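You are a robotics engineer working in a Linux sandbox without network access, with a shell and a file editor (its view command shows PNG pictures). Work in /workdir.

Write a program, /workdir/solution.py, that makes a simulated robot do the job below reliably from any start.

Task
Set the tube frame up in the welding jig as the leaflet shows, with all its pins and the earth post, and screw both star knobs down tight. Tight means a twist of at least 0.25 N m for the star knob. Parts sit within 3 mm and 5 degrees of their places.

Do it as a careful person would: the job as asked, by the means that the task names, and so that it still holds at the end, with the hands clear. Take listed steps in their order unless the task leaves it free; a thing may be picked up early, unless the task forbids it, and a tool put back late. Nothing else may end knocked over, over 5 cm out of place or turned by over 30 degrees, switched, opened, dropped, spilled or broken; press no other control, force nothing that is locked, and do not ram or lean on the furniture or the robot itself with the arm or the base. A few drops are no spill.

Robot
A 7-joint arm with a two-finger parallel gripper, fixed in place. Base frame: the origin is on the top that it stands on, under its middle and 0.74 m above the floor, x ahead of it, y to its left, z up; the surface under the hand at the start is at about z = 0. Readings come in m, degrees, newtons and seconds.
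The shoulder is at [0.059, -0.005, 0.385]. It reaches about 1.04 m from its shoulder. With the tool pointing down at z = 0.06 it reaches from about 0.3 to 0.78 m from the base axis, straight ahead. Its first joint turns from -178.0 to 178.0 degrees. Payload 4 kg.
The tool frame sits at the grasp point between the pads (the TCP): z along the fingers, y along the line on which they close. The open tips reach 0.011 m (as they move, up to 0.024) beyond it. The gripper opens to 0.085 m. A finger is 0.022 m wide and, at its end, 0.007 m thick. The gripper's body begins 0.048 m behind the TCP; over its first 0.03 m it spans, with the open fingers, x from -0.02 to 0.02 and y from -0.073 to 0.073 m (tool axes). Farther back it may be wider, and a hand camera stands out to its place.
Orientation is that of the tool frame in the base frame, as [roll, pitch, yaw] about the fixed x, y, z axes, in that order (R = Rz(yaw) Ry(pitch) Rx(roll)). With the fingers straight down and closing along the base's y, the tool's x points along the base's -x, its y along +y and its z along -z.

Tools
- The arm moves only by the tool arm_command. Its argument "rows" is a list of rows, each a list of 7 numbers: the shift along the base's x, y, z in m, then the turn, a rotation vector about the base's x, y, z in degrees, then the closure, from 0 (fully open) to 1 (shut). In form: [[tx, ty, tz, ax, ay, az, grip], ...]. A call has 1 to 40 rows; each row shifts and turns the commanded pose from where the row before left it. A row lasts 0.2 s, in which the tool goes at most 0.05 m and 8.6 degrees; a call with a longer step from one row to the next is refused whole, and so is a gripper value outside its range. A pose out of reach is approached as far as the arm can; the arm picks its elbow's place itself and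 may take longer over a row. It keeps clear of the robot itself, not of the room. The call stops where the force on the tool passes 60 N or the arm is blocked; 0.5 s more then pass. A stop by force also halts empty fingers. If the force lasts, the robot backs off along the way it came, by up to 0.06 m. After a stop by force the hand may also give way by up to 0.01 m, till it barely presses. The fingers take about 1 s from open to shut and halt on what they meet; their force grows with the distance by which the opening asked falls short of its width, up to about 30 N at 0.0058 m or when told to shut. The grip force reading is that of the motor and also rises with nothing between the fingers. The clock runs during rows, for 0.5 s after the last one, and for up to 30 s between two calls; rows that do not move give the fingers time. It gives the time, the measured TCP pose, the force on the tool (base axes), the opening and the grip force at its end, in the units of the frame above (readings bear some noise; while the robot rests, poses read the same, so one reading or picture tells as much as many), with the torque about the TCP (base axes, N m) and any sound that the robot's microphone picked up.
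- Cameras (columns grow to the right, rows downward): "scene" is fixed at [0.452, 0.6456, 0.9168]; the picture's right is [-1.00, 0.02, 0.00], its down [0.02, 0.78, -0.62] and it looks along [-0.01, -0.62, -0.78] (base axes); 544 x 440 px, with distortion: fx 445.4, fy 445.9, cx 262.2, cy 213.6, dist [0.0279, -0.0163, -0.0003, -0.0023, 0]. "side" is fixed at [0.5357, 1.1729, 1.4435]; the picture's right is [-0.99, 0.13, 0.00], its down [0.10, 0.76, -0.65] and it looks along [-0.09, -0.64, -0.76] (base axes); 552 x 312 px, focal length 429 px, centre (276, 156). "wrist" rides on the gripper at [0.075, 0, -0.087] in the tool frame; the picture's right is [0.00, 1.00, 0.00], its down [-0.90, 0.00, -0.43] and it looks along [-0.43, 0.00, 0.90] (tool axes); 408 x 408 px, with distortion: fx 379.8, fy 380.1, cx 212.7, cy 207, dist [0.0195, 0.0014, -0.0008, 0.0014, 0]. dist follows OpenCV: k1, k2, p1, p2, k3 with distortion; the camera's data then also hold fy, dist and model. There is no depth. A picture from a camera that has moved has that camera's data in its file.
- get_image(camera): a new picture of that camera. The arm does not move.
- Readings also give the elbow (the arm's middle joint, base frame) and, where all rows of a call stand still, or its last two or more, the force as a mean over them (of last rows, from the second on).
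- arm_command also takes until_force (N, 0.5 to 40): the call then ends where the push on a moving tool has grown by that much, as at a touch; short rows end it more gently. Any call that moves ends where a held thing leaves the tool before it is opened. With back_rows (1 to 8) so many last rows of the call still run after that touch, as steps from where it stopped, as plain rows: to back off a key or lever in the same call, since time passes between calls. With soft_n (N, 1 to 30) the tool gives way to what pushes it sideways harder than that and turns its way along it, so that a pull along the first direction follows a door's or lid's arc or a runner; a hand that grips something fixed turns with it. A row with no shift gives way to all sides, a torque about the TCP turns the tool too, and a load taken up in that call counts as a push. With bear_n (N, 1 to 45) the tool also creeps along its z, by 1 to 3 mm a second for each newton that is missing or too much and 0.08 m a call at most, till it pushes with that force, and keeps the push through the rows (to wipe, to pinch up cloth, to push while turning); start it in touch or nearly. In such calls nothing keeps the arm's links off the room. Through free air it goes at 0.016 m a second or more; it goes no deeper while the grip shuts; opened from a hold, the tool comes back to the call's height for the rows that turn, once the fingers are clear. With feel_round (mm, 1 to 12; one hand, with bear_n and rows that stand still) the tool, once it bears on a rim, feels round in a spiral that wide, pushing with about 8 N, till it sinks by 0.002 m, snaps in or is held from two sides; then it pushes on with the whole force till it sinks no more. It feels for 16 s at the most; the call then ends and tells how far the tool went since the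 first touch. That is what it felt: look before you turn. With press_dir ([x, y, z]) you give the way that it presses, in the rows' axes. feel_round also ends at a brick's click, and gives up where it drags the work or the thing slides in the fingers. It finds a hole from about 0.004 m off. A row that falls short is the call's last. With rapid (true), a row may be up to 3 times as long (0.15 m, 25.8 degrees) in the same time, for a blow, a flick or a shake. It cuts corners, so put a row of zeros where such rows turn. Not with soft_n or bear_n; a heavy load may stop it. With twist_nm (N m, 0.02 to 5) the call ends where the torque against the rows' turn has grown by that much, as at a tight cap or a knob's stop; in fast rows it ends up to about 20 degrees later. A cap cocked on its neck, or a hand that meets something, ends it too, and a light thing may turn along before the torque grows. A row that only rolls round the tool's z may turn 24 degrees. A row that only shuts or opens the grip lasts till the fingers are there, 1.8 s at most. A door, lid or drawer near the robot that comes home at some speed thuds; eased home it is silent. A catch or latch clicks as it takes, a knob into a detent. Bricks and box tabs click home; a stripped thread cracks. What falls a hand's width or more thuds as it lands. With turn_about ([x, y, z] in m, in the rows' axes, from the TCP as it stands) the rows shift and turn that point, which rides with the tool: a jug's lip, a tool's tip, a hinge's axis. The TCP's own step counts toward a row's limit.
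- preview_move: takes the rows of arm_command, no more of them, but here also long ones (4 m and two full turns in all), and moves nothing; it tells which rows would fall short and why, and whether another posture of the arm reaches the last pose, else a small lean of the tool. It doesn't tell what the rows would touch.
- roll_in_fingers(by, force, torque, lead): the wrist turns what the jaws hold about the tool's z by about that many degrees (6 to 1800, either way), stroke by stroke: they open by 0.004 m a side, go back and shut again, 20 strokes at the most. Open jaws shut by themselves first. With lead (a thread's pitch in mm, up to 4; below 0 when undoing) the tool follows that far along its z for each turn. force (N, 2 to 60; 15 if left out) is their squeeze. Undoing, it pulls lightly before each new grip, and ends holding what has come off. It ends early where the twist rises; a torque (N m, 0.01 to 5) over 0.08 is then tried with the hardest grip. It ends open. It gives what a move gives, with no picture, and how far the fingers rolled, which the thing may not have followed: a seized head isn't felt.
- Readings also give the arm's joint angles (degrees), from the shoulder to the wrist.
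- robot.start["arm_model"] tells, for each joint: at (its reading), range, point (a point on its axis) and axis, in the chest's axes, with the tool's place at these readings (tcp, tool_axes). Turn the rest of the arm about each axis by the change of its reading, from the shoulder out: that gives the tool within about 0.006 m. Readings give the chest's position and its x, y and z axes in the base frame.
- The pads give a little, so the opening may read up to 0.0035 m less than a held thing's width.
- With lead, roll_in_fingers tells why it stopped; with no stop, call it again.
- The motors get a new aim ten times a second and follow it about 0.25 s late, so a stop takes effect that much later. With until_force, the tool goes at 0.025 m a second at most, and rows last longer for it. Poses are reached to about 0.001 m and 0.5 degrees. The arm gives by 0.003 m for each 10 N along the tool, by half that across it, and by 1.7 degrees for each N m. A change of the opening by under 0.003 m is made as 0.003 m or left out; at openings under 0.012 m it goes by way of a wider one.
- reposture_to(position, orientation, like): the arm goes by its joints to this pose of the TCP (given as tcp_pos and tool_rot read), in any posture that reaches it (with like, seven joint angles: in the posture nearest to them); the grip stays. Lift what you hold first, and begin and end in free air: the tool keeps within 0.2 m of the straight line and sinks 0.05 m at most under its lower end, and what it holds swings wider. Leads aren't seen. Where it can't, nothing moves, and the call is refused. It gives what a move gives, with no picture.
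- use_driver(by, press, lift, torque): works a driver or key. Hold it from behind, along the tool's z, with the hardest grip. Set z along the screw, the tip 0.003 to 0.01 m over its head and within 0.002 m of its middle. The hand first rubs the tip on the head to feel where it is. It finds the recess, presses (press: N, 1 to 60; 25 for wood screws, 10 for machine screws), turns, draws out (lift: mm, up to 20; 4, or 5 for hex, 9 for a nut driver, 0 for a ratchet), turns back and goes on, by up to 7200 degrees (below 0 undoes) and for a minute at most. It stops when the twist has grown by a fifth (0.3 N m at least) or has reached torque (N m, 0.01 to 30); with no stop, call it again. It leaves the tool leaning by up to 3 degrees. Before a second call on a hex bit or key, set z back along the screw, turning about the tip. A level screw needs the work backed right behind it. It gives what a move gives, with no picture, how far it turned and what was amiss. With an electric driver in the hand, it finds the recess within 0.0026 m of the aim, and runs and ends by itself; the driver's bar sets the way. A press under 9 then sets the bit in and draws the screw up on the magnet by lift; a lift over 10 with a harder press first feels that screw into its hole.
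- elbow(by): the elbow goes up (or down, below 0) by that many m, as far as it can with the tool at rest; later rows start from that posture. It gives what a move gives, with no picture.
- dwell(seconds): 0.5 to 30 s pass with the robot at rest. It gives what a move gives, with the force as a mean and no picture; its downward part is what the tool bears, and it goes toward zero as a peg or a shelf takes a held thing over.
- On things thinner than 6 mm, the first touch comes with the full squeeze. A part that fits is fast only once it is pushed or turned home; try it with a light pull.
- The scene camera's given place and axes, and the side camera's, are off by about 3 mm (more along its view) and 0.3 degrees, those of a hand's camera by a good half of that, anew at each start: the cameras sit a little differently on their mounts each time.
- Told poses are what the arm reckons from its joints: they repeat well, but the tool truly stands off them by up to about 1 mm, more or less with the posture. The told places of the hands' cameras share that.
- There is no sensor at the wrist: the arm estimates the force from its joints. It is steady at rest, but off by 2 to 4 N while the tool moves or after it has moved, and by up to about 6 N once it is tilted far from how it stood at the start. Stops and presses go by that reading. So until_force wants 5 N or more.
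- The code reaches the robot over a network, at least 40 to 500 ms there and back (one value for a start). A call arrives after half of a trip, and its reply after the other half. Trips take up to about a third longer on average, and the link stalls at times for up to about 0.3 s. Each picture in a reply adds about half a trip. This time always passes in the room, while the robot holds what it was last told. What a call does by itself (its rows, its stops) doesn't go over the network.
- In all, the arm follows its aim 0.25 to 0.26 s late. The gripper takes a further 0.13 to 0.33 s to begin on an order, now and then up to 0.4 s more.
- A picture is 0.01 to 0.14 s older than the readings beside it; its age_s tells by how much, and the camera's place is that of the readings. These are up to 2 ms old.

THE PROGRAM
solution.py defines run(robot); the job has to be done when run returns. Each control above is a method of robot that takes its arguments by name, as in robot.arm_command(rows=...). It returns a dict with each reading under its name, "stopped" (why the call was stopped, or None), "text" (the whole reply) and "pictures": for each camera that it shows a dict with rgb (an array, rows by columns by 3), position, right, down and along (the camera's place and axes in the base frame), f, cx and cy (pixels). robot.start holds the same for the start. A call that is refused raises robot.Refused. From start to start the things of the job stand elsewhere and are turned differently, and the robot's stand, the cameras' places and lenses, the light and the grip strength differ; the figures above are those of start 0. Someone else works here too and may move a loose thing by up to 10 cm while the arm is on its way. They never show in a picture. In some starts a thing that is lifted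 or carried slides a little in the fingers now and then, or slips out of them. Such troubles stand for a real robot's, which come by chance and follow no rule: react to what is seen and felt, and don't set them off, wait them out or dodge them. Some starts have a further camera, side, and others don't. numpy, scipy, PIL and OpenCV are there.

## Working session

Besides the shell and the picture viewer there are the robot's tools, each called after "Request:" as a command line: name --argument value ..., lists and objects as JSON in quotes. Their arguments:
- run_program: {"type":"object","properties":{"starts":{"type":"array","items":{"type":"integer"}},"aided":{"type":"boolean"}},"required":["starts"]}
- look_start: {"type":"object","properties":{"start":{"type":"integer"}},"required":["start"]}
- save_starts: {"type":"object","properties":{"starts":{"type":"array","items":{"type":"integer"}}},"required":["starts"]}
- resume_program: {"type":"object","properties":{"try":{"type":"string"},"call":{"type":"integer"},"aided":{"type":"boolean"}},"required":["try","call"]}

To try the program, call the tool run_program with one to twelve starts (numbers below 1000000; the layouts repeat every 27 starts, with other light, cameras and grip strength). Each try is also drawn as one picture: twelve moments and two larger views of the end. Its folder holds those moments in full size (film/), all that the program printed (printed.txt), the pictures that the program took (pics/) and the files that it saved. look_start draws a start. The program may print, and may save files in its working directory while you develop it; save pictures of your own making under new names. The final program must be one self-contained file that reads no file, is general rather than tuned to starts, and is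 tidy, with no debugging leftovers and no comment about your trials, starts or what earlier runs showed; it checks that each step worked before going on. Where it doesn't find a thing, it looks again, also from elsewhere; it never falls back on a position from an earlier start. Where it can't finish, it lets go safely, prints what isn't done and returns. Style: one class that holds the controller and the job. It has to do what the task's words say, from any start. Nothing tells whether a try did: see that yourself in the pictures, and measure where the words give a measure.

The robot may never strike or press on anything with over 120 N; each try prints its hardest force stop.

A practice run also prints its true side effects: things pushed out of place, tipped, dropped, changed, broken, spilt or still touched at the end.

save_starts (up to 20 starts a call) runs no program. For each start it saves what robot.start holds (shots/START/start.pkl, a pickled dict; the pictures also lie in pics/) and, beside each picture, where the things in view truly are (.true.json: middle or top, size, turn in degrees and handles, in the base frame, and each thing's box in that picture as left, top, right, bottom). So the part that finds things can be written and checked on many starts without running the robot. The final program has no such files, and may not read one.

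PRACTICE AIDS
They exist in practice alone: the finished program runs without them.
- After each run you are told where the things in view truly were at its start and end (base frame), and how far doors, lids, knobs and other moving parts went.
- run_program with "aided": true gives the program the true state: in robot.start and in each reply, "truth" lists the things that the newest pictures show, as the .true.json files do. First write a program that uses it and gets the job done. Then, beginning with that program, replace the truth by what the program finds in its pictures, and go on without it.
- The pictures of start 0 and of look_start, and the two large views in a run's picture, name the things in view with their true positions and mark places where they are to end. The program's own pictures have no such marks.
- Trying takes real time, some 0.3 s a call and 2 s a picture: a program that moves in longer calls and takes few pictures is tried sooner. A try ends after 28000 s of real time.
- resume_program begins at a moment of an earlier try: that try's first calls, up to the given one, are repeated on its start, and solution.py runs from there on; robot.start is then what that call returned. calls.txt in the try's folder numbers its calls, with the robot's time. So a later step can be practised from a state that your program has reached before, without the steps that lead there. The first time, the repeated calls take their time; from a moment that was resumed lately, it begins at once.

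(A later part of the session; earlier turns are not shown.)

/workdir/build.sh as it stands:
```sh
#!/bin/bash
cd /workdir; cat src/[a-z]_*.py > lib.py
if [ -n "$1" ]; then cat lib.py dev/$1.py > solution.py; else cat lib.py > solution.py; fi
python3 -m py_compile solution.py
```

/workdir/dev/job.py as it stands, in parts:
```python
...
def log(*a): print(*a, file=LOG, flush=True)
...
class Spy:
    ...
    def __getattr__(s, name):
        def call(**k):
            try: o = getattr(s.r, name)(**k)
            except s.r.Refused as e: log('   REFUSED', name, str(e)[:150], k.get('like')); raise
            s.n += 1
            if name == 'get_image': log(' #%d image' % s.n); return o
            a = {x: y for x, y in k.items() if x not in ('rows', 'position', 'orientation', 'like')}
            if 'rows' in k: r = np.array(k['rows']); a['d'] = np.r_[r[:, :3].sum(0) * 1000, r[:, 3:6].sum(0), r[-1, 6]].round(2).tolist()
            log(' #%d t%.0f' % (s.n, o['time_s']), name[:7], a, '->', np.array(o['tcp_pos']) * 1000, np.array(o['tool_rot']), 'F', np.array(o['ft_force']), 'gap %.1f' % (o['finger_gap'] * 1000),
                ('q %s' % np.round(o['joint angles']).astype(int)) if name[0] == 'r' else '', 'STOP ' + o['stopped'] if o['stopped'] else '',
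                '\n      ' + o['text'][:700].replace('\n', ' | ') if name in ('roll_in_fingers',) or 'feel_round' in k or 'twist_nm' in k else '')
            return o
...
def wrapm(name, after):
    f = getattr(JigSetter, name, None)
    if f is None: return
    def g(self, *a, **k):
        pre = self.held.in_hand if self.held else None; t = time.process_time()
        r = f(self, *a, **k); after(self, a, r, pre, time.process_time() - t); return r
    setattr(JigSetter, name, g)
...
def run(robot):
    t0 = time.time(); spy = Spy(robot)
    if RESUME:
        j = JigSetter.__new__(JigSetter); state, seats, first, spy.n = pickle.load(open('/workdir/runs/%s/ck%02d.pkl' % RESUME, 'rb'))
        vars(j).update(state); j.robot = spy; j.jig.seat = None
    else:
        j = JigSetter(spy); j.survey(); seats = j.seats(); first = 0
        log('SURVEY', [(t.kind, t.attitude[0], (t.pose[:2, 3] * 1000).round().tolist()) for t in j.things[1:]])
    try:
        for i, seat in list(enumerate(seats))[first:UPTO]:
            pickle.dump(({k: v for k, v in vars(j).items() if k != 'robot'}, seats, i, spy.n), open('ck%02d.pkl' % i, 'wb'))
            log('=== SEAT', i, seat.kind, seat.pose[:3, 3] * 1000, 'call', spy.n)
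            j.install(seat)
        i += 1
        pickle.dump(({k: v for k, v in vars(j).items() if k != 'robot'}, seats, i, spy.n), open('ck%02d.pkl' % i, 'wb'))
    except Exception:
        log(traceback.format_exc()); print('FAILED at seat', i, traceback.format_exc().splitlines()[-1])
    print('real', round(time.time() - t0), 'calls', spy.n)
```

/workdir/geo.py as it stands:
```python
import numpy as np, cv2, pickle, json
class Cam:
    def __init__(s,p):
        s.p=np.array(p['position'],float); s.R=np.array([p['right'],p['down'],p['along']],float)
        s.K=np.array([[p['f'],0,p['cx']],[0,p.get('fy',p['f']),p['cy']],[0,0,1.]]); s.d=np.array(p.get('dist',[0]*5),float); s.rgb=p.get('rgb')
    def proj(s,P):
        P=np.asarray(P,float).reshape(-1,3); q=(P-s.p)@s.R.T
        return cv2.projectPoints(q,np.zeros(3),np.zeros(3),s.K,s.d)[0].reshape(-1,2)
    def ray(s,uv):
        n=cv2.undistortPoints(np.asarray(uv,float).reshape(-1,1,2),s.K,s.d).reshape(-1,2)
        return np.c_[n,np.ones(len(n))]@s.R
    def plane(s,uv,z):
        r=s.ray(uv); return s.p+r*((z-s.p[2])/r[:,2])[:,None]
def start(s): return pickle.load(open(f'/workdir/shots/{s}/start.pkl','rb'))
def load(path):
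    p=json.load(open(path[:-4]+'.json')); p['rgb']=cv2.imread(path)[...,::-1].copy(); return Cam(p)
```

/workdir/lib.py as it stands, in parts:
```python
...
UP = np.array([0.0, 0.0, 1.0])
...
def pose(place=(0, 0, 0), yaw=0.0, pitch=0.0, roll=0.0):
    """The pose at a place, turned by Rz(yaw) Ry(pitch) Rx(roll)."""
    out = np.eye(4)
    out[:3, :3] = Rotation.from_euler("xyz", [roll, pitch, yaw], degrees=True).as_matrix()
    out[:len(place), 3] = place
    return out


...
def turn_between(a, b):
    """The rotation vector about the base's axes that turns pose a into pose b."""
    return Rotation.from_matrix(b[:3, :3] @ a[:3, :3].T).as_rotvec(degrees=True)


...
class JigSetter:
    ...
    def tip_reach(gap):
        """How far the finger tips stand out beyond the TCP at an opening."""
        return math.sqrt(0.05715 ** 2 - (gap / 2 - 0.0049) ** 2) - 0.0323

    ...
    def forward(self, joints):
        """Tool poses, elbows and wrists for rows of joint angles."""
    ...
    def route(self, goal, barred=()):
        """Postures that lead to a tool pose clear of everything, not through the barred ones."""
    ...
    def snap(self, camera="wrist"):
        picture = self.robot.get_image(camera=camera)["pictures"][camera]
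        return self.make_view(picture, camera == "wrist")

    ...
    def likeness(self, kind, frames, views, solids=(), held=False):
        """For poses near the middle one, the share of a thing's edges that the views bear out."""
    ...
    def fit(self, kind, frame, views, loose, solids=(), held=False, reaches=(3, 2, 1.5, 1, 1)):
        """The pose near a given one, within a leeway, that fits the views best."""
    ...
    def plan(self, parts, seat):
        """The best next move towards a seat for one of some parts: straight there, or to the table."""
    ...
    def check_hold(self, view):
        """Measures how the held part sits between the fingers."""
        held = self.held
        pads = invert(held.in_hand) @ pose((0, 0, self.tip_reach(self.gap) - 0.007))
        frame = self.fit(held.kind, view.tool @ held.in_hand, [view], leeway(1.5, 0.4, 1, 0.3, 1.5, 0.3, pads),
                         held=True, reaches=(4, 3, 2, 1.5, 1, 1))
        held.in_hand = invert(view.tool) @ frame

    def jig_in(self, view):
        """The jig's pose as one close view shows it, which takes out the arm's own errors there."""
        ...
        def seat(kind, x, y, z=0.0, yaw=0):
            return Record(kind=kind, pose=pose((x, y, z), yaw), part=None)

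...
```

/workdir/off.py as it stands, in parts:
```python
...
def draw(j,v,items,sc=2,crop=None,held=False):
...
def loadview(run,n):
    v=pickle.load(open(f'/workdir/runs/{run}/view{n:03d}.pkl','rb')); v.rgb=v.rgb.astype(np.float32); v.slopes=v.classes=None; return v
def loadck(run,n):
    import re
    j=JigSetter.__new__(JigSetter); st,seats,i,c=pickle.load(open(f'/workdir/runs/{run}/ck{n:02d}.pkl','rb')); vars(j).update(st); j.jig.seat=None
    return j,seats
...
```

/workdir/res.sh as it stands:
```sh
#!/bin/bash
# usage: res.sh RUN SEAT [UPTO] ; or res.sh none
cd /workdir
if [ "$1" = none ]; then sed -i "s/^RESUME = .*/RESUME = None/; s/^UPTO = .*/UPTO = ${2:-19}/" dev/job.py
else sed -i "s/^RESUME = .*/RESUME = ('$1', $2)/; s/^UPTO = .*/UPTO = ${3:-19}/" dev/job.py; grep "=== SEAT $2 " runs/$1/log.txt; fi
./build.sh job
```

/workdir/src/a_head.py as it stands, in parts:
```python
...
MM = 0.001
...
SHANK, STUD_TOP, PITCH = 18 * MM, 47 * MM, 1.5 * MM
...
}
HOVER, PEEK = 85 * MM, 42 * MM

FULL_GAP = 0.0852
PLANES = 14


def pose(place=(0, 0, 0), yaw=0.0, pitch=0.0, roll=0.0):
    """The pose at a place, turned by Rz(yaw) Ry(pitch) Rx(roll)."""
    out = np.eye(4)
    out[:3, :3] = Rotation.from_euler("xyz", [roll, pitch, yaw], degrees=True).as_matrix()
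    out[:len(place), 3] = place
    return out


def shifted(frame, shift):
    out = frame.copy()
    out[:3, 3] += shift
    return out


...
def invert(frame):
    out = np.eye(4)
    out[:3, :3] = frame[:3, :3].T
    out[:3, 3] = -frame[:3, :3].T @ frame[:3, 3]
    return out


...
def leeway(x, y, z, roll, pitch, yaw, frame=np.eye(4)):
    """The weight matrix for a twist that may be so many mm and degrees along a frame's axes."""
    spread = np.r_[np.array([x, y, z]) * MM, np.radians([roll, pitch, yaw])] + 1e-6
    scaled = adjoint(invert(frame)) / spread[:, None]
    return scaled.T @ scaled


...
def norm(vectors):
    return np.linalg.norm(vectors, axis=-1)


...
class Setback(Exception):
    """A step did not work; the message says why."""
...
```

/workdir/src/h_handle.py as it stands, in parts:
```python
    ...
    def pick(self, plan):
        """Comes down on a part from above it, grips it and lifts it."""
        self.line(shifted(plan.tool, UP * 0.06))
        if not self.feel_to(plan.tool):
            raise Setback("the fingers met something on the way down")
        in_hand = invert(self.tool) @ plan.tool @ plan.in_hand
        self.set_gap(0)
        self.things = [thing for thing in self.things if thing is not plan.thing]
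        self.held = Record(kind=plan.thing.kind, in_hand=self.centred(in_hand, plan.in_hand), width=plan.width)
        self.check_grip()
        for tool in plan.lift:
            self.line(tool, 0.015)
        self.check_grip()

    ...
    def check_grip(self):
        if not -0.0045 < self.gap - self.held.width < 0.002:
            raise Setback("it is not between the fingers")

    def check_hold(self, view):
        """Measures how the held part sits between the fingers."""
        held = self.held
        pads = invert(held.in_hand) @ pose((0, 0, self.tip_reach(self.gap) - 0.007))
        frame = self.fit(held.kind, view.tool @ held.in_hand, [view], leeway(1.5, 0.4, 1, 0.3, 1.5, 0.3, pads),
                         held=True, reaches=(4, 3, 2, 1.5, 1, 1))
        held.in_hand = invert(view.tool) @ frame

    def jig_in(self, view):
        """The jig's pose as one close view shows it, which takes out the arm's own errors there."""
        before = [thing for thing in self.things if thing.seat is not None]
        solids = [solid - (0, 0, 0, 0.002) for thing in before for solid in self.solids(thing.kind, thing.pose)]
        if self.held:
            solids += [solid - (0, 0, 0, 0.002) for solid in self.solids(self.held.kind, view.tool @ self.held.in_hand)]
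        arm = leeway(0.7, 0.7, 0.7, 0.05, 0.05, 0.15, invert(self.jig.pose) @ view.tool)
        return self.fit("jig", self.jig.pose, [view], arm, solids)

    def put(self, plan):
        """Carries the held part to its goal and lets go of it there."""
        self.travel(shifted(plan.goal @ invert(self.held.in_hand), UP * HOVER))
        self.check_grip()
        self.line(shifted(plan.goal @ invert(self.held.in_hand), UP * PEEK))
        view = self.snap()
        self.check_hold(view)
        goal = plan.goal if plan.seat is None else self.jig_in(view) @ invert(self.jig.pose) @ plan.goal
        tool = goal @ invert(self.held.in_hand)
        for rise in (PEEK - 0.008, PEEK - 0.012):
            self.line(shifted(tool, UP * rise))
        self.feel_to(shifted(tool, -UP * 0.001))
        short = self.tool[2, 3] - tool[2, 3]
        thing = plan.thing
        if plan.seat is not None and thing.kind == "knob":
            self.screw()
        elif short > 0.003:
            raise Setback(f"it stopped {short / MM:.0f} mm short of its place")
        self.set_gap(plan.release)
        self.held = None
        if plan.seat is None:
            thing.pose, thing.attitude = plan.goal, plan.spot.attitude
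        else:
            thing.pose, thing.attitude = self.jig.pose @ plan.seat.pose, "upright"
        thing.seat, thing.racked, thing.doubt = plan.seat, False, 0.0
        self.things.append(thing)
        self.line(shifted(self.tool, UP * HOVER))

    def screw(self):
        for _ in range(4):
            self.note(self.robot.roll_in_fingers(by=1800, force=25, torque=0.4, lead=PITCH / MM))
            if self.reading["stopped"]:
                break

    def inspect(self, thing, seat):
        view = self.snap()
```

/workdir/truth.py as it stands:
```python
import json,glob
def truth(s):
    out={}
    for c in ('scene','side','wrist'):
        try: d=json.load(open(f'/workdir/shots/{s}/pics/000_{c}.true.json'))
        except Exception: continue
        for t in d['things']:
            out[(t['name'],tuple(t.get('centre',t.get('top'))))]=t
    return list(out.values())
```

```bash
cd /workdir && sed -n '/=== SEAT 0/,/Traceback/p' runs/011_start24/log.txt | cut -c1-200 | tail -8; sed -n '/=== SEAT 0/,/Traceback/p' runs/011_start3/log.txt | cut -c1-200 | grep -A6 HOLD; cat > t12.py <<'EOF'
from off import *
import sys
ims=[]
for run,ns in (('011_start24',[44]),('011_start3',None)):
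    j,_=loadck(run,0)
    for p in sorted(glob.glob(f'runs/{run}/view*.pkl')):
        v=loadview(run,int(p[-7:-4]))
        if not getattr(v,'held',None): continue
        j.gap=v.gap; j.held=v.held; j.things=v.things; j.jig=j.things[0]
        j.check_hold(v); f0=v.tool@v.held.in_hand
        a=draw(j,v,[('pin',f0)],3,(f0[:3,3]+UP*0.0,110),True)
        b=draw(j,v,[('jig',j.jig_in(v))],3,(f0[:3,3]+UP*0.0,110))
        g=(b[...,1]>200)&(b[...,2]<100); a[g]=(255,0,255); ims.append(a[:,100:560])
cv2.imwrite('v/a.png',np.hstack(ims))
EOF
python3 t12.py
```

```text
 #43 t121 arm_com {'d': [0.45, -0.44, -43.1, -0.05, 0.09, -0.01, 1.0]} -> [176.2  55.  109.2] [-180.    31.    30.1] F [-0.4  0.4  0.2] gap 23.9   
 #44 image
HOLD [ 0.68  0.61 -0.46  0.09 -0.11 -0.05] like 0.49
JIG [-0.12  0.04 -0.14  0.   -0.   -0.01]
 #45 t122 arm_com {'d': [-1.51, -0.27, -7.46, 0.02, -0.23, -0.01, 1.0]} -> [175.1  54.1 102.2] [-180.    31.    30.1] F [-0.1  1.   0.4] gap 23.9   
 #46 t123 arm_com {'d': [-0.41, 0.63, -4.46, 0.02, -0.23, -0.01, 1.0]} -> [174.2  54.9  97.3] [180.   30.5  30.1] F [0.  1.4 0.7] gap 23.9   
 #47 t125 arm_com {'until_force': 8, 'd': [0.49, -0.17, -30.56, -0.23, 0.2, -0.01, 1.0]} -> [175.4  54.7  83.4] [179.5  30.6  29.8] F [ 1.4 -0.8 -1.4] gap 23.9  STOP stopped in row 5: the force on the
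Traceback (most recent call last):
HOLD [-1.69  0.29  0.14  0.16 -0.69 -0.05] like 0.53
JIG [ 0.09 -0.42 -0.06  0.    0.   -0.02]
 #38 t105 arm_com {'d': [2.56, -0.88, -8.26, -0.45, -0.66, 0.34, 1.0]} -> [232.5 -86.7 104. ] [-179.7   16.3  -29.6] F [ 0.1  0.1 -1.2] gap 23.5   
 #39 t106 arm_com {'d': [-0.54, -0.08, -4.06, -0.34, 0.31, -0.25, 1.0]} -> [232.7 -87.7  99.9] [179.6  16.6 -29.9] F [ 0.   0.9 -0.6] gap 23.5   
 #40 t108 arm_com {'until_force': 8, 'd': [-0.74, 0.92, -30.96, 0.1, -0.28, -0.15, 1.0]} -> [230.6 -86.8  70.3] [179.6  16.6 -30.4] F [-2.1  0.2  2.8] gap 23.5   
 #41 t110 arm_com {'d': [0.0, 0.0, 0.0, 0.0, 0.0, 0.0, 0.62]} -> [230.6 -86.8  70.2] [179.6  16.6 -30.4] F [0.3 0.9 0.4] gap 32.7   
 #42 t112 arm_com {'d': [0.0, 0.0, 85.0, 0.0, 0.0, 0.0, 0.62]} -> [231.7 -86.8 154.5] [179.8  16.1 -30.3] F [ 0.1  0.9 -2.4] gap 32.7   
--
HOLD [-1.14  0.22  0.45 -0.2  -0.33 -0.  ] like 0.54
JIG [ 0.25 -0.3  -0.14  0.    0.01 -0.01]
 #55 t133 arm_com {'d': [1.14, 0.73, -7.5, 0.23, -0.08, 0.06, 1.0]} -> [369.1  57.3 100.5] [180.   -0.4  15. ] F [ 0.  -1.1 -0.7] gap 23.5   
 #56 t134 arm_com {'d': [-0.06, 0.23, -3.9, 0.23, -0.08, 0.06, 1.0]} -> [369.5  57.4  97.2] [180.   -0.4  15. ] F [-0.7 -0.5 -1.4] gap 23.5   
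 #57 t137 arm_com {'until_force': 8, 'd': [-0.46, 0.13, -31.6, 0.23, -0.08, 0.06, 1.0]} -> [367.6  56.9  66.7] [-179.6   -0.4   15. ] F [-1.2 -1.7  0.3] gap 23.5  STOP stopped in row 8: the force on t
 #58 t138 arm_com {'d': [0.0, 0.0, 0.0, 0.0, 0.0, 0.0, 0.62]} -> [367.7  57.   66.7] [-179.6   -0.4   15. ] F [-0.4 -1.3  0. ] gap 32.7   
 #59 t140 arm_com {'d': [0.0, 0.0, 85.0, 0.0, 0.0, 0.0, 0.62]} -> [367.2  56.7 151.5] [-179.6   -0.4   15. ] F [-0.3  0.9 -2.4] gap 32.7   
--
HOLD [-1.11  0.27 -0.37 -0.02 -0.13 -0.  ] like 0.58
JIG [-0.4  -0.21  0.1   0.    0.    0.  ]
 #71 t159 arm_com {'d': [0.94, 0.32, -7.97, -0.11, -0.43, 0.24, 1.0]} -> [ 369.1 -225.7  101.1] [-179.9   -0.3  -30.2] F [-0.2 -1.  -1.1] gap 23.5   
 #72 t160 arm_com {'d': [0.34, -0.38, -4.17, -0.04, 0.1, 0.24, 1.0]} -> [ 369.8 -226.5   96.7] [-179.9   -0.3  -29.7] F [-0.2  0.8 -1.6] gap 23.5   
 #73 t162 arm_com {'until_force': 8, 'd': [-0.36, 0.42, -30.77, -0.04, 0.1, -0.26, 1.0]} -> [ 368.9 -226.2   83.1] [-179.9   -0.1  -29.7] F [-2.1  1.  -1.8] gap 23.5  STOP stopped in row 5: the force 
Traceback (most recent call last):
```

View /workdir/v/a.png

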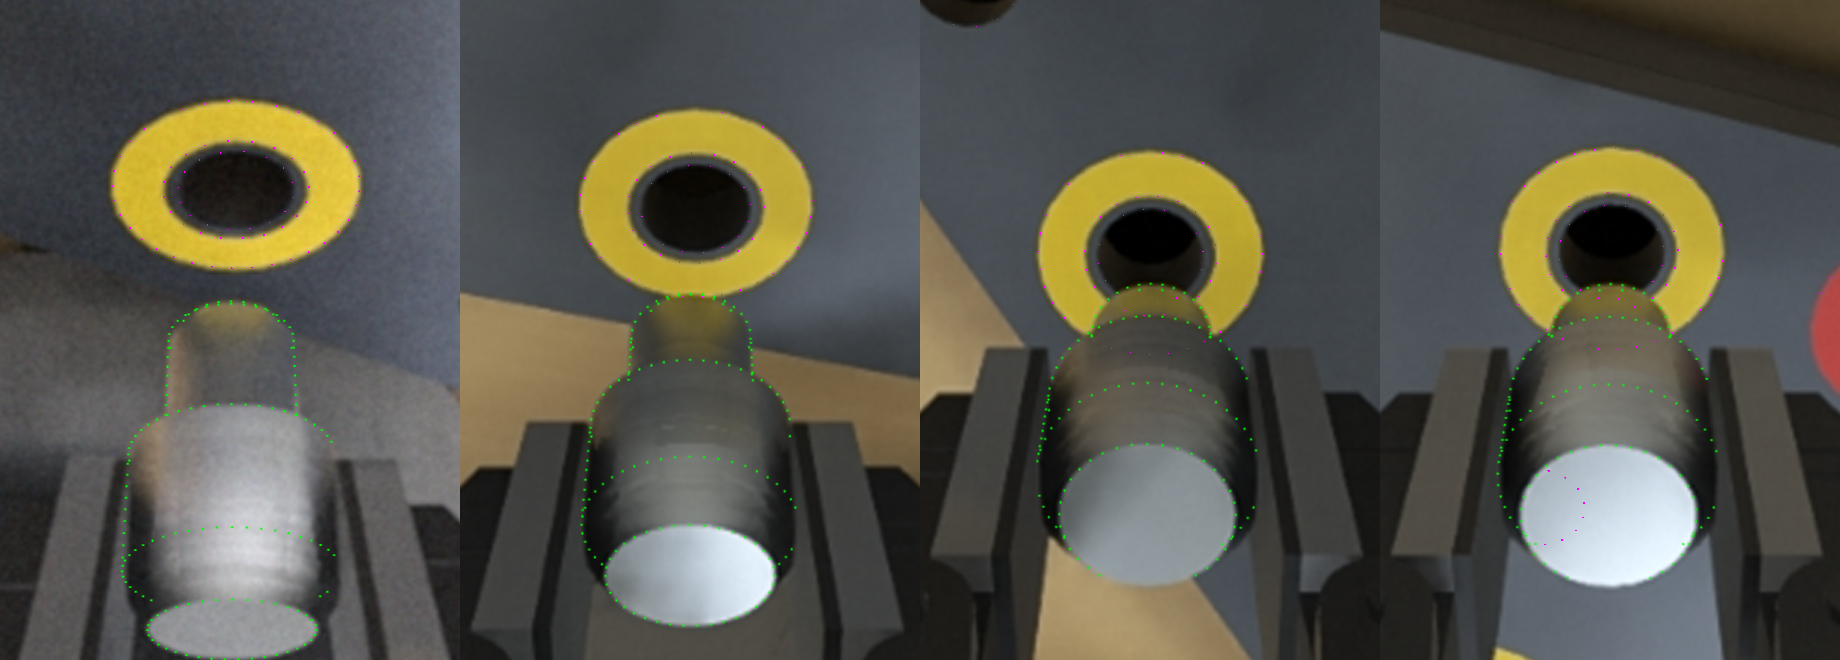

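```bash
cd /workdir && cat > dev/exp1.py <<'EOF'


def run(robot):
    np.set_printoptions(precision=2, suppress=True, linewidth=220)
    f = open('log.txt', 'w')
    def P(r): return pose(r['tcp_pos'], *r['tool_rot'][::-1])
    T0 = P(robot.start); cum = np.zeros(3)
    def go(d, n=1, z=1, **k):
        nonlocal cum
        r = robot.arm_command(rows=[[*(np.array(d) / 1000 / n), 0, 0, 0, 1]] * n + [[0] * 6 + [1]] * z, **k); cum = cum + d
        T = P(r); print(d, k, 'err', (T[:3, 3] - T0[:3, 3]) * 1000 - cum, turn_between(T0, T), 't%.1f' % r['time_s'], file=f)
    for i in range(8): go((0, 0, 1))
    for i in range(8): go((0, 0, -1))
    for i in range(3): go((0, 0, 0))
    for i in range(6): go((0.3, 0, 0))
    for i in range(6): go((0, 0.1, 0))
    for i in range(8): go((0, 0, 10 * (-1) ** i), 2)
    for i in range(6): go((0, 0, 10 * (-1) ** i), 2, until_force=8)
    for i in range(6): go((0, 0, 10 * (-1) ** i), 10, 5)
EOF
./build.sh exp1
```

```text
(no output)
```

Request:
resume_program --try "011_start3" --call 53

```text
start 3: the program ran to its end; ended at 204 s after 51 calls; force stops 0; side effects: jig pin0 is still touched; picture: runs/012_start3/film.png
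truly, at the start (base frame, m): short mitred tube middle [0.109, -0.35, 0.013], turned -35.0 degrees; long mitred tube middle [0.214, -0.27, 0.013], turned -42.0 degrees; cross tube middle [0.167, -0.519, 0.013], turned -154.0 degrees; clamp bar middle [0.553, 0.057, 0.006], turned -49.0 degrees; short mitred tube middle [0.034, -0.464, 0.013], turned -163.0 degrees; long mitred tube middle [0.212, -0.358, 0.013], turned -42.0 degrees; cross tube middle [0.224, -0.599, 0.013], turned 73.0 degrees; clamp bar middle [0.639, 0.079, 0.006], turned -41.0 degrees; stop pin middle [0.655, -0.029, 0.02], turned -61.0 degrees; stop pin middle [0.37, 0.231, 0.02], turned 147.0 degrees; stop pin middle [0.512, 0.172, 0.02], turned -174.0 degrees; stop pin middle [0.845, 0.011, 0.02], turned -123.0 degrees; stop pin middle [0.804, 0.047, 0.02], turned -72.0 degrees; stop pin middle [0.575, 0.362, 0.02], turned 8.0 degrees; stop pin middle [0.754, 0.194, 0.02], turned -180.0 degrees; stop pin middle [0.367, 0.164, 0.02], turned -18.0 degrees
truly, at the end (base frame, m): short mitred tube middle [0.109, -0.35, 0.013], turned -35.0 degrees; long mitred tube middle [0.214, -0.27, 0.013], turned -42.0 degrees; cross tube middle [0.167, -0.519, 0.013], turned -154.0 degrees; clamp bar middle [0.553, 0.057, 0.006], turned -49.0 degrees; short mitred tube middle [0.034, -0.464, 0.013], turned -163.0 degrees; long mitred tube middle [0.212, -0.358, 0.013], turned -42.0 degrees; cross tube middle [0.224, -0.599, 0.013], turned 73.0 degrees; clamp bar middle [0.639, 0.079, 0.006], turned -41.0 degrees; stop pin middle [0.37, 0.057, 0.083], turned -45.0 degrees; stop pin middle [0.37, 0.231, 0.02], turned 147.0 degrees; stop pin middle [0.512, 0.172, 0.02], turned -174.0 degrees; stop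 pin middle [0.845, 0.011, 0.02], turned -123.0 degrees; stop pin middle [0.804, 0.047, 0.02], turned -72.0 degrees; stop pin middle [0.575, 0.362, 0.02], turned 8.0 degrees; stop pin middle [0.754, 0.194, 0.02], turned -180.0 degrees; stop pin middle [0.227, -0.085, 0.042], turned -82.0 degrees
```

```bash
cd /workdir && cat runs/012_start3/log.txt
```

```text
(0, 0, 1) {} err [0.5 0.  0.2] [0. 0. 0.] t133.1
(0, 0, 1) {} err [0.6 0.1 0.1] [0. 0. 0.] t134.2
(0, 0, 1) {} err [0.9 0.  0.6] [ 0.03 -0.1   0.  ] t135.2
(0, 0, 1) {} err [0.9 0.1 0.3] [0. 0. 0.] t136.3
(0, 0, 1) {} err [0.4 0.2 0.3] [0. 0. 0.] t137.3
(0, 0, 1) {} err [0.6 0.1 0.7] [0. 0. 0.] t138.3
(0, 0, 1) {} err [ 0.5 -0.1  0.3] [0. 0. 0.] t139.4
(0, 0, 1) {} err [0.5 0.  0. ] [0. 0. 0.] t140.4
(0, 0, -1) {} err [0.8 0.1 0.5] [0. 0. 0.] t141.5
(0, 0, -1) {} err [0.7 0.  0.8] [ 0.03 -0.1   0.  ] t142.5
(0, 0, -1) {} err [ 0.4 -0.1  0. ] [0. 0. 0.] t143.5
(0, 0, -1) {} err [ 0.6 -0.1  0.7] [0. 0. 0.] t144.6
(0, 0, -1) {} err [0.5 0.  0.4] [0. 0. 0.] t145.6
(0, 0, -1) {} err [ 0.4 -0.2 -0.1] [0. 0. 0.] t146.7
(0, 0, -1) {} err [ 0.5 -0.2  0.5] [0. 0. 0.] t147.7
(0, 0, -1) {} err [ 0.9 -0.3  0. ] [0. 0. 0.] t148.7
(0, 0, 0) {} err [ 1.  -0.3  0.2] [0. 0. 0.] t149.8
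(0, 0, 0) {} err [ 1.  -0.3  0.1] [0. 0. 0.] t150.8
(0, 0, 0) {} err [ 1.  -0.3  0.1] [0. 0. 0.] t151.8
(0.3, 0, 0) {} err [ 0.7 -0.3  0.1] [0. 0. 0.] t152.8
(0.3, 0, 0) {} err [ 0.4 -0.3  0.1] [0. 0. 0.] t153.9
(0.3, 0, 0) {} err [ 0.9 -0.4  1. ] [0. 0. 0.] t154.9
(0.3, 0, 0) {} err [ 0.3 -0.4  0.6] [0. 0. 0.] t156.0
(0.3, 0, 0) {} err [ 0.  -0.4  0.6] [0. 0. 0.] t157.0
(0.3, 0, 0) {} err [-0.2 -0.4  0.6] [0. 0. 0.] t158.0
(0, 0.1, 0) {} err [-0.3 -0.5  0.6] [0. 0. 0.] t159.1
(0, 0.1, 0) {} err [-0.3 -0.6  0.6] [0. 0. 0.] t160.1
(0, 0.1, 0) {} err [ 0.6 -0.2  0.3] [0. 0. 0.] t161.2
(0, 0.1, 0) {} err [ 0.6 -0.2  0.3] [0. 0. 0.] t162.2
(0, 0.1, 0) {} err [ 0.6 -0.3  0.3] [0. 0. 0.] t163.2
(0, 0.1, 0) {} err [ 0.6 -0.4  0.3] [0. 0. 0.] t164.3
(0, 0, 10) {} err [ 0.6 -0.   0.7] [ 0.  -0.   0.1] t165.5
(0, 0, -10) {} err [0.7 0.1 0.6] [0. 0. 0.] t166.7
(0, 0, 10) {} err [ 0.7 -0.1  0.7] [ 0.03 -0.1   0.  ] t168.0
(0, 0, -10) {} err [ 0.5 -0.1  0.5] [0. 0. 0.] t169.2
(0, 0, 10) {} err [ 0.9 -0.   0.5] [ 0.03 -0.1   0.  ] t170.5
(0, 0, -10) {} err [ 0.3 -0.3  0.1] [0. 0. 0.] t171.7
(0, 0, 10) {} err [ 0.5 -0.1  0.3] [ 0.  -0.   0.1] t172.9
(0, 0, -10) {} err [ 0.5 -0.1  0.6] [0. 0. 0.] t174.2
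(0, 0, 10) {'until_force': 8} err [ 0.1 -0.3  0.2] [0. 0. 0.] t175.4
(0, 0, -10) {'until_force': 8} err [ 0.6 -0.1  0.2] [0. 0. 0.] t176.6
(0, 0, 10) {'until_force': 8} err [ 1.  -0.1  0. ] [0. 0. 0.] t177.9
(0, 0, -10) {'until_force': 8} err [0.1 0.2 0.4] [0. 0. 0.] t179.1
(0, 0, 10) {'until_force': 8} err [ 0.3 -0.1  0.5] [ 0.03 -0.1   0.  ] t180.3
(0, 0, -10) {'until_force': 8} err [ 0.6 -0.   0.4] [0. 0. 0.] t181.6
(0, 0, 10) {} err [ 0.2 -0.   0.4] [0. 0. 0.] t185.2
(0, 0, -10) {} err [ 0.6 -0.1  0.4] [0. 0. 0.] t188.9
(0, 0, 10) {} err [ 0.4 -0.   0.4] [0. 0. 0.] t192.5
(0, 0, -10) {} err [ 0.8 -0.1  0.1] [0. 0. 0.] t196.1
(0, 0, 10) {} err [ 0.5 -0.   0.4] [0. 0. 0.] t200.0
(0, 0, -10) {} err [0.7 0.1 0.8] [0. 0. 0.] t203.6
```

```bash
cd /workdir && cat > dev/exp1.py <<'EOF'


def run(robot):
    np.set_printoptions(precision=2, suppress=True, linewidth=220)
    f = open('log.txt', 'w')
    def P(r): return pose(r['tcp_pos'], *r['tool_rot'][::-1])
    T0 = P(robot.start); cum = np.zeros(3); rot = Rotation.identity()
    def go(a, d=(0, 0, 0), n=1, z=1, **k):
        nonlocal cum, rot
        r = robot.arm_command(rows=[[*(np.array(d) / 1000 / n), *(np.array(a) / n), 1]] * n + [[0] * 6 + [1]] * z, **k); cum = cum + d
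        rot = Rotation.from_rotvec(a, degrees=True) * rot
        T = P(r); print(a, d, 'err', (T[:3, 3] - T0[:3, 3]) * 1000 - cum, 'cmd', rot.as_rotvec(degrees=True), 'got', turn_between(T0, T), r['joint angles'], file=f)
    for i in range(10): go((0, 0, 0.15))
    for i in range(6): go((0, 0, -0.15), (0, 0, 3 * (-1) ** i))
    for i in range(6): go((0, 0, 0.73))
    for i in range(6): go((0, 0, 2.13 * (-1) ** i - 0.17))
    for i in range(8): go((0.15, 0, 0))
    for i in range(4): go((2.13 * (-1) ** i - 0.17, 0, 0))
EOF
./build.sh exp1
```

```text
(no output)
```

Request:
resume_program --try "011_start3" --call 53

```text
start 3: the program ran to its end; ended at 174 s after 40 calls; force stops 0; side effects: jig pin0 is still touched; picture: runs/013_start3/film.png
truly, at the start (base frame, m): short mitred tube middle [0.109, -0.35, 0.013], turned -35.0 degrees; long mitred tube middle [0.214, -0.27, 0.013], turned -42.0 degrees; cross tube middle [0.167, -0.519, 0.013], turned -154.0 degrees; clamp bar middle [0.553, 0.057, 0.006], turned -49.0 degrees; short mitred tube middle [0.034, -0.464, 0.013], turned -163.0 degrees; long mitred tube middle [0.212, -0.358, 0.013], turned -42.0 degrees; cross tube middle [0.224, -0.599, 0.013], turned 73.0 degrees; clamp bar middle [0.639, 0.079, 0.006], turned -41.0 degrees; stop pin middle [0.655, -0.029, 0.02], turned -61.0 degrees; stop pin middle [0.37, 0.231, 0.02], turned 147.0 degrees; stop pin middle [0.512, 0.172, 0.02], turned -174.0 degrees; stop pin middle [0.845, 0.011, 0.02], turned -123.0 degrees; stop pin middle [0.804, 0.047, 0.02], turned -72.0 degrees; stop pin middle [0.575, 0.362, 0.02], turned 8.0 degrees; stop pin middle [0.754, 0.194, 0.02], turned -180.0 degrees; stop pin middle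 [0.367, 0.164, 0.02], turned -18.0 degrees
truly, at the end (base frame, m): short mitred tube middle [0.109, -0.35, 0.013], turned -35.0 degrees; long mitred tube middle [0.214, -0.27, 0.013], turned -42.0 degrees; cross tube middle [0.167, -0.519, 0.013], turned -154.0 degrees; clamp bar middle [0.553, 0.057, 0.006], turned -49.0 degrees; short mitred tube middle [0.034, -0.464, 0.013], turned -163.0 degrees; long mitred tube middle [0.212, -0.358, 0.013], turned -42.0 degrees; cross tube middle [0.224, -0.599, 0.013], turned 73.0 degrees; clamp bar middle [0.639, 0.079, 0.006], turned -41.0 degrees; stop pin middle [0.369, 0.057, 0.083], turned -42.0 degrees; stop pin middle [0.37, 0.231, 0.02], turned 147.0 degrees; stop pin middle [0.512, 0.172, 0.02], turned -174.0 degrees; stop pin middle [0.845, 0.011, 0.02], turned -123.0 degrees; stop pin middle [0.804, 0.047, 0.02], turned -72.0 degrees; stop pin middle [0.575, 0.362, 0.02], turned 8.0 degrees; stop pin middle [0.754, 0.194, 0.02], turned -180.0 degrees; stop pin middle [0.227, -0.085, 0.042], turned -82.0 degrees
```

```bash
cd /workdir && cat runs/013_start3/log.txt
```

```text
(0, 0, 0.15) (0, 0, 0) err [0.3 0.2 0.3] cmd [0.   0.   0.15] got [0. 0. 0.] [9.8, 36.0, -0.5, 132.3, 1.6, 11.3, 3.3]
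(0, 0, 0.15) (0, 0, 0) err [0.3 0.2 0.2] cmd [0.  0.  0.3] got [0. 0. 0.] [9.8, 36.0, -0.5, 132.3, 1.6, 11.3, 3.3]
(0, 0, 0.15) (0, 0, 0) err [0.6 0.1 0.7] cmd [0.   0.   0.45] got [ 0.  -0.   0.6] [9.8, 35.9, -0.6, 132.3, 1.8, 11.4, 3.5]
(0, 0, 0.15) (0, 0, 0) err [0.5 0.1 0.6] cmd [0.  0.  0.6] got [ 0.  -0.   0.5] [9.8, 35.9, -0.6, 132.3, 1.8, 11.4, 3.5]
(0, 0, 0.15) (0, 0, 0) err [0.5 0.1 0.6] cmd [0.   0.   0.75] got [ 0.  -0.   0.5] [9.8, 35.9, -0.6, 132.3, 1.8, 11.4, 3.5]
(0, 0, 0.15) (0, 0, 0) err [0.4 0.1 0.3] cmd [0.  0.  0.9] got [0.  0.  1.1] [9.7, 36.0, -0.7, 132.3, 2.0, 11.3, 3.8]
(0, 0, 0.15) (0, 0, 0) err [0.5 0.1 0.3] cmd [0.   0.   1.05] got [0. 0. 1.] [9.7, 36.0, -0.7, 132.3, 2.0, 11.3, 3.8]
(0, 0, 0.15) (0, 0, 0) err [0.5 0.1 0.3] cmd [0.  0.  1.2] got [0. 0. 1.] [9.7, 36.0, -0.7, 132.3, 2.0, 11.3, 3.8]
(0, 0, 0.15) (0, 0, 0) err [0.5 0.1 0.3] cmd [0.   0.   1.35] got [0. 0. 1.] [9.7, 36.0, -0.7, 132.3, 2.0, 11.3, 3.8]
(0, 0, 0.15) (0, 0, 0) err [-0.1  0.  -0.1] cmd [0.  0.  1.5] got [-0.  -0.   1.6] [9.6, 36.0, -0.8, 132.3, 2.3, 11.4, 4.1]
(0, 0, -0.15) (0, 0, 3) err [0.7 0.  0.7] cmd [0.   0.   1.35] got [ 0.03 -0.1   1.6 ] [9.6, 35.4, -0.8, 132.2, 2.3, 12.0, 4.1]
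(0, 0, -0.15) (0, 0, -3) err [ 0.2 -0.2  0.6] cmd [0.  0.  1.2] got [-0. -0.  1.] [9.7, 35.9, -0.7, 132.3, 2.0, 11.4, 3.8]
(0, 0, -0.15) (0, 0, 3) err [ 0.6 -0.1  0.6] cmd [0.   0.   1.05] got [ 0.03 -0.1   1.1 ] [9.6, 35.4, -0.7, 132.2, 2.0, 11.9, 3.8]
(0, 0, -0.15) (0, 0, -3) err [ 0.3 -0.1  0.2] cmd [0.  0.  0.9] got [-0. -0.  1.] [9.7, 35.9, -0.7, 132.3, 2.1, 11.3, 3.8]
(0, 0, -0.15) (0, 0, 3) err [0.2 0.  0.1] cmd [0.   0.   0.75] got [ 0.  -0.   1.1] [9.6, 35.4, -0.7, 132.3, 2.0, 11.8, 3.8]
(0, 0, -0.15) (0, 0, -3) err [-0.1 -0.1  0.4] cmd [0.  0.  0.6] got [ 0.  -0.   0.5] [9.7, 35.9, -0.6, 132.3, 1.8, 11.4, 3.5]
(0, 0, 0.73) (0, 0, 0) err [0.2 0.  0.2] cmd [0.   0.   1.33] got [ 0.  -0.   1.1] [9.7, 36.0, -0.7, 132.3, 2.1, 11.3, 3.8]
(0, 0, 0.73) (0, 0, 0) err [0.2 0.1 0.7] cmd [0.   0.   2.06] got [ 0.  -0.   2.1] [9.5, 35.9, -0.9, 132.3, 2.5, 11.5, 4.3]
(0, 0, 0.73) (0, 0, 0) err [0.1 0.1 0.2] cmd [0.   0.   2.79] got [ 0.  -0.   2.5] [9.5, 36.0, -1.0, 132.3, 2.8, 11.4, 4.6]
(0, 0, 0.73) (0, 0, 0) err [0.2 0.2 0.1] cmd [0.   0.   3.52] got [0.  0.  3.6] [9.4, 36.0, -1.1, 132.2, 3.2, 11.4, 5.2]
(0, 0, 0.73) (0, 0, 0) err [ 0.3  0.2 -0.1] cmd [0.   0.   4.25] got [0.  0.  4.1] [9.3, 36.0, -1.2, 132.2, 3.4, 11.4, 5.4]
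(0, 0, 0.73) (0, 0, 0) err [0.2 0.2 0.2] cmd [0.   0.   4.98] got [ 0.  -0.   5.1] [9.2, 36.0, -1.4, 132.2, 3.9, 11.4, 6.0]
(0, 0, 1.96) (0, 0, 0) err [0.4 0.1 0.7] cmd [0.   0.   6.94] got [0.  0.  6.8] [8.9, 35.9, -1.7, 132.2, 4.7, 11.5, 6.9]
(0, 0, -2.3) (0, 0, 0) err [0.2 0.1 0. ] cmd [0.   0.   4.64] got [ 0.  -0.   4.9] [9.2, 36.0, -1.3, 132.3, 3.8, 11.4, 5.9]
(0, 0, 1.96) (0, 0, 0) err [0.4 0.  0.7] cmd [0.  0.  6.6] got [ 0.  -0.   6.4] [8.9, 35.9, -1.6, 132.2, 4.6, 11.5, 6.7]
(0, 0, -2.3) (0, 0, 0) err [0.2 0.  0.1] cmd [0.  0.  4.3] got [0.  0.  4.4] [9.2, 36.0, -1.3, 132.2, 3.6, 11.4, 5.6]
(0, 0, 1.96) (0, 0, 0) err [ 0.4 -0.1  0.3] cmd [0.   0.   6.26] got [-0.03  0.1   6.2 ] [9.0, 36.0, -1.6, 132.2, 4.5, 11.6, 6.6]
(0, 0, -2.3) (0, 0, 0) err [0.4 0.  0. ] cmd [0.   0.   3.96] got [-0.03  0.1   4.2 ] [9.2, 36.0, -1.2, 132.2, 3.5, 11.5, 5.5]
(0.15, 0, 0) (0, 0, 0) err [0.4 0.  0. ] cmd [ 0.15 -0.01  3.96] got [-0.03  0.1   4.2 ] [9.2, 36.0, -1.2, 132.2, 3.5, 11.5, 5.5]
(0.15, 0, 0) (0, 0, 0) err [0.4 0.  0. ] cmd [ 0.3  -0.01  3.96] got [-0.03  0.1   4.2 ] [9.2, 36.0, -1.2, 132.2, 3.5, 11.5, 5.5]
(0.15, 0, 0) (0, 0, 0) err [0.4 0.  0. ] cmd [ 0.45 -0.02  3.96] got [-0.03  0.1   4.2 ] [9.2, 36.0, -1.2, 132.2, 3.5, 11.5, 5.5]
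(0.15, 0, 0) (0, 0, 0) err [ 0.4 -0.2  0.7] cmd [ 0.6  -0.02  3.96] got [ 0.44 -0.07  4.2 ] [8.2, 35.9, -2.0, 132.3, 3.5, 11.3, 6.0]
(0.15, 0, 0) (0, 0, 0) err [ 0.4 -0.1  0.7] cmd [ 0.75 -0.03  3.96] got [ 0.44 -0.07  4.2 ] [8.2, 35.9, -2.0, 132.3, 3.5, 11.3, 6.0]
(0.15, 0, 0) (0, 0, 0) err [ 0.4 -0.1  0.7] cmd [ 0.9  -0.03  3.96] got [ 0.44 -0.07  4.2 ] [8.2, 35.9, -2.0, 132.3, 3.5, 11.3, 6.0]
(0.15, 0, 0) (0, 0, 0) err [ 0.3 -0.2  0.4] cmd [ 1.05 -0.04  3.96] got [ 0.98 -0.12  4.21] [7.1, 36.0, -2.8, 132.5, 3.4, 10.9, 6.5]
(0.15, 0, 0) (0, 0, 0) err [ 0.4 -0.2  0.4] cmd [ 1.2  -0.04  3.96] got [ 0.88 -0.15  4.21] [7.1, 36.0, -2.8, 132.5, 3.4, 10.9, 6.5]
(1.96, 0, 0) (0, 0, 0) err [0.3 0.2 0.7] cmd [ 3.16 -0.11  3.96] got [ 3.07 -0.12  3.74] [2.5, 36.2, -6.2, 132.6, 3.0, 10.5, 8.3]
(-2.3, 0, 0) (0, 0, 0) err [0.7 0.4 0.8] cmd [ 0.86 -0.03  3.96] got [0.6  0.08 4.  ] [7.9, 36.0, -2.3, 132.1, 3.3, 11.6, 6.0]
(1.96, 0, 0) (0, 0, 0) err [1.  0.2 0.4] cmd [ 2.82 -0.1   3.96] got [2.79 0.12 4.03] [3.0, 36.3, -5.9, 132.2, 3.1, 11.1, 8.2]
(-2.3, 0, 0) (0, 0, 0) err [0.7 0.4 0.6] cmd [ 0.52 -0.02  3.96] got [ 0.37 -0.2   4.1 ] [8.5, 36.0, -1.8, 132.4, 3.3, 11.1, 5.8]
```

```bash
cd /workdir
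cat > src/c_move.py <<'EOF'
    # ------------------------------------------------------------------ moving

    def note(self, reading, aim=None):
        """Keeps a reading, and the commanded pose where the arm has followed it."""
        self.reading = reading
        self.tool = pose(reading["tcp_pos"], *reading["tool_rot"][::-1])
        self.gap = reading["finger_gap"]
        followed = aim is not None and not reading["stopped"] and norm(aim[:3, 3] - self.tool[:3, 3]) < 0.008
        self.aim = aim if followed else self.tool
        return followed

    def command(self, rows, aim, **options):
        rows = [[float(value) for value in row] + [float(self.closure)] for row in rows]
        try:
            return self.note(self.robot.arm_command(rows=rows, **options), aim)
        except self.robot.Refused as refusal:
            raise Setback(f"a move was refused: {refusal}") from None

    def line(self, *goals, step=0.02, **options):
        """Moves in straight lines through some poses. Tells whether it got there without a stop."""
        rows = []
        for here, goal in itertools.pairwise((self.aim, *goals)):
            shift, turn = goal[:3, 3] - here[:3, 3], turn_between(here, goal)
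            count = min(40 // len(goals) - 1, math.ceil(max(norm(shift) / step, norm(turn) / 5, 1)))
            rows += [np.r_[shift, turn] / count] * count + [np.zeros(6)]
        return self.command(rows, goals[-1], **options)

    def feel_to(self, *goals, force=8):
        """Moves slowly through some poses, ending at a touch. Tells whether there was none."""
        return self.line(*goals, step=0.005, until_force=force)

    def travel(self, goal):
        """Goes to a pose in free air, by the joints, round whatever stands in the way."""
        barred = []
        while len(barred) < 5:
            here = np.array(self.reading["joint angles"])
            stops = []
            for stop in self.route(goal, barred):
                count = math.ceil(max(np.abs(stop - here) / (60, 60, 60, 60, 90, 60, 360)))
                stops += list(np.linspace(here, stop, max(count, 1) + 1)[1:])
                here = stop
            for tool, stop in zip(list(self.forward(stops)[0][:-1]) + [goal], stops):
                if not self.repose(tool, stop):
                    barred.append(stop)
                    break
            else:
                return
        raise Setback("the arm found no way to the place")

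    def repose(self, tool, joints):
        """One stretch of a way by the joints. Tells whether the robot took it."""
        angles = Rotation.from_matrix(tool[:3, :3]).as_euler("xyz", degrees=True)
        try:
            self.note(self.robot.reposture_to(position=tool[:3, 3].tolist(), orientation=angles.tolist(),
                                              like=joints.tolist()), tool)
        except self.robot.Refused:
            return False
        if self.reading["stopped"]:
            raise Setback(f"the arm was stopped: {self.reading['stopped']}")
        return True

    def set_gap(self, gap):
        self.closure = min(1.0, max(0.0, 1 - gap / FULL_GAP))
        self.command([np.zeros(6)], self.aim)

EOF
python3 - <<'EOF'
p='src/a_head.py'; s=open(p).read()
s=s.replace('''HOVER, PEEK = 85 * MM, 42 * MM
''','''HOVER, PEEK = 85 * MM, 42 * MM

# A part's way into its seat, as offsets (along, outward, up, pitch) from it. A long tube is pushed
# against its pins, a short one comes in from outside the mitres, a cross tube dips one end first.
ENTRIES = {
    "pin": [(0, 0, 22, 0), (0, 0, -1, 0)],
    "post": [(0, 0, 22, 0), (0, 0, -1, 0)],
    "long": [(0, -1.5, 26, 0), (0, -1.5, 1.5, 0), (0, 1.4, 1.5, 0), (0, 1.4, -1, 0)],
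    "short": [(0, 2.3, 30, 0), (0, 2.3, 21, 0), (0, 0.2, 18.5, 0), (0, 0.2, -1, 0)],
    "cross": [(-1.2, 0, 32, 2.5), (-1.2, 0, 25, 2.5), (1.2, 0, 25, 2.5), (1, 0, 19, 0), (0, 0, -1, 0)],
    "bar": [(0, 0, 26, 0), (0, 0, -1, 0)],
    "knob": [(0, 0, 15, 0), (0, 0, 5, 0)],
}
''')
open(p,'w').write(s)
p='src/h_handle.py'; s=open(p).read()
i=s.index("    def check_hold"); j=s.index("    def jig_in")
s=s[:i]+'''    def check_hold(self, view):
        """Measures how the held part sits between the fingers, where it may have slid or swung."""
        held = self.held
        pads = pose((0, 0, self.tip_reach(self.gap) - 0.007))
        slips = np.array(list(itertools.product(range(-8, 9), range(-8, 9), range(-15, 16, 3))))
        swings = {turn: pose(pitch=turn) @ invert(pads) @ held.in_hand for turn in set(slips[:, 2])}
        frames = np.array([shifted(pads, (x * MM, 0, z * MM)) @ swings[turn] for x, z, turn in slips])
        merit = self.likeness(held.kind, view.tool @ frames, [view], held=True) - norm(slips * (4, 4, 3)) / 1000
        start = frames[np.argmax(merit)]
        frame = self.fit(held.kind, view.tool @ start, [view], leeway(1.5, 0.4, 1, 0.3, 1.5, 0.3, invert(start) @ pads),
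                         held=True)
        held.in_hand = invert(view.tool) @ frame

'''+s[j:]
i=s.index("    def put")
s=s[:i]+'''    def put(self, plan):
        """Carries the held part to its goal and lets go of it there."""
        self.travel(shifted(plan.goal @ invert(self.held.in_hand), UP * HOVER))
        self.check_grip()
        self.line(shifted(plan.goal @ invert(self.held.in_hand), UP * PEEK))
        view = self.snap()
        self.check_hold(view)
        goal = plan.goal if plan.seat is None else self.jig_in(view) @ invert(self.jig.pose) @ plan.goal
        thing = plan.thing
        if plan.seat is None:
            self.feel_to(shifted(goal @ invert(self.held.in_hand), -UP * 0.001))
        else:
            tools = [goal @ pose(np.multiply(offset, MM), pitch=pitch) @ invert(self.held.in_hand)
                     for *offset, pitch in ENTRIES[thing.kind]]
            self.line(tools[0])
            lag = (self.aim[:3, :3] - self.tool[:3, :3]) @ self.held.in_hand[:3, 3]
            self.feel_to(*[shifted(tool, lag) for tool in tools], force=20)
        short = (self.tool @ self.held.in_hand)[2, 3] - goal[2, 3]
        if plan.seat is not None and thing.kind == "knob":
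            self.screw()
        elif short > 0.003:
            raise Setback(f"it stopped {short / MM:.0f} mm short of its place")
        self.set_gap(plan.release)
        self.held = None
        if plan.seat is None:
            thing.pose, thing.attitude = plan.goal, plan.spot.attitude
        else:
            thing.pose, thing.attitude = self.jig.pose @ plan.seat.pose, "upright"
        thing.seat, thing.racked, thing.doubt = plan.seat, False, 0.0
        self.things.append(thing)
        self.line(shifted(self.aim, UP * HOVER))

    def screw(self):
        for _ in range(4):
            self.note(self.robot.roll_in_fingers(by=1800, force=25, torque=0.4, lead=PITCH / MM))
            if self.reading["stopped"]:
                break

    def inspect(self, thing, seat):
        view = self.snap()
'''
s=s.replace("self.line(tool, 0.015)","self.line(tool, step=0.015)")
open(p,'w').write(s)
p='dev/job.py'; s=open(p).read()
s=s.replace('''def run(robot):''','''def aimlog(s, a, r, pre, t):
    log('      e', (s.tool[:3, 3] - a[1][:3, 3]) * 1000, turn_between(a[1], s.tool))
wrapm('command', aimlog)


def run(robot):''')
s=s.replace("j.robot = spy; j.jig.seat = None","j.robot = spy; j.jig.seat = None; j.aim = vars(j).get('aim', j.tool)")
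s=s.replace("o['text'][:700]","o['text'][:900]")
open(p,'w').write(s)
EOF
./res.sh none 19
```

```text
(no output)
```

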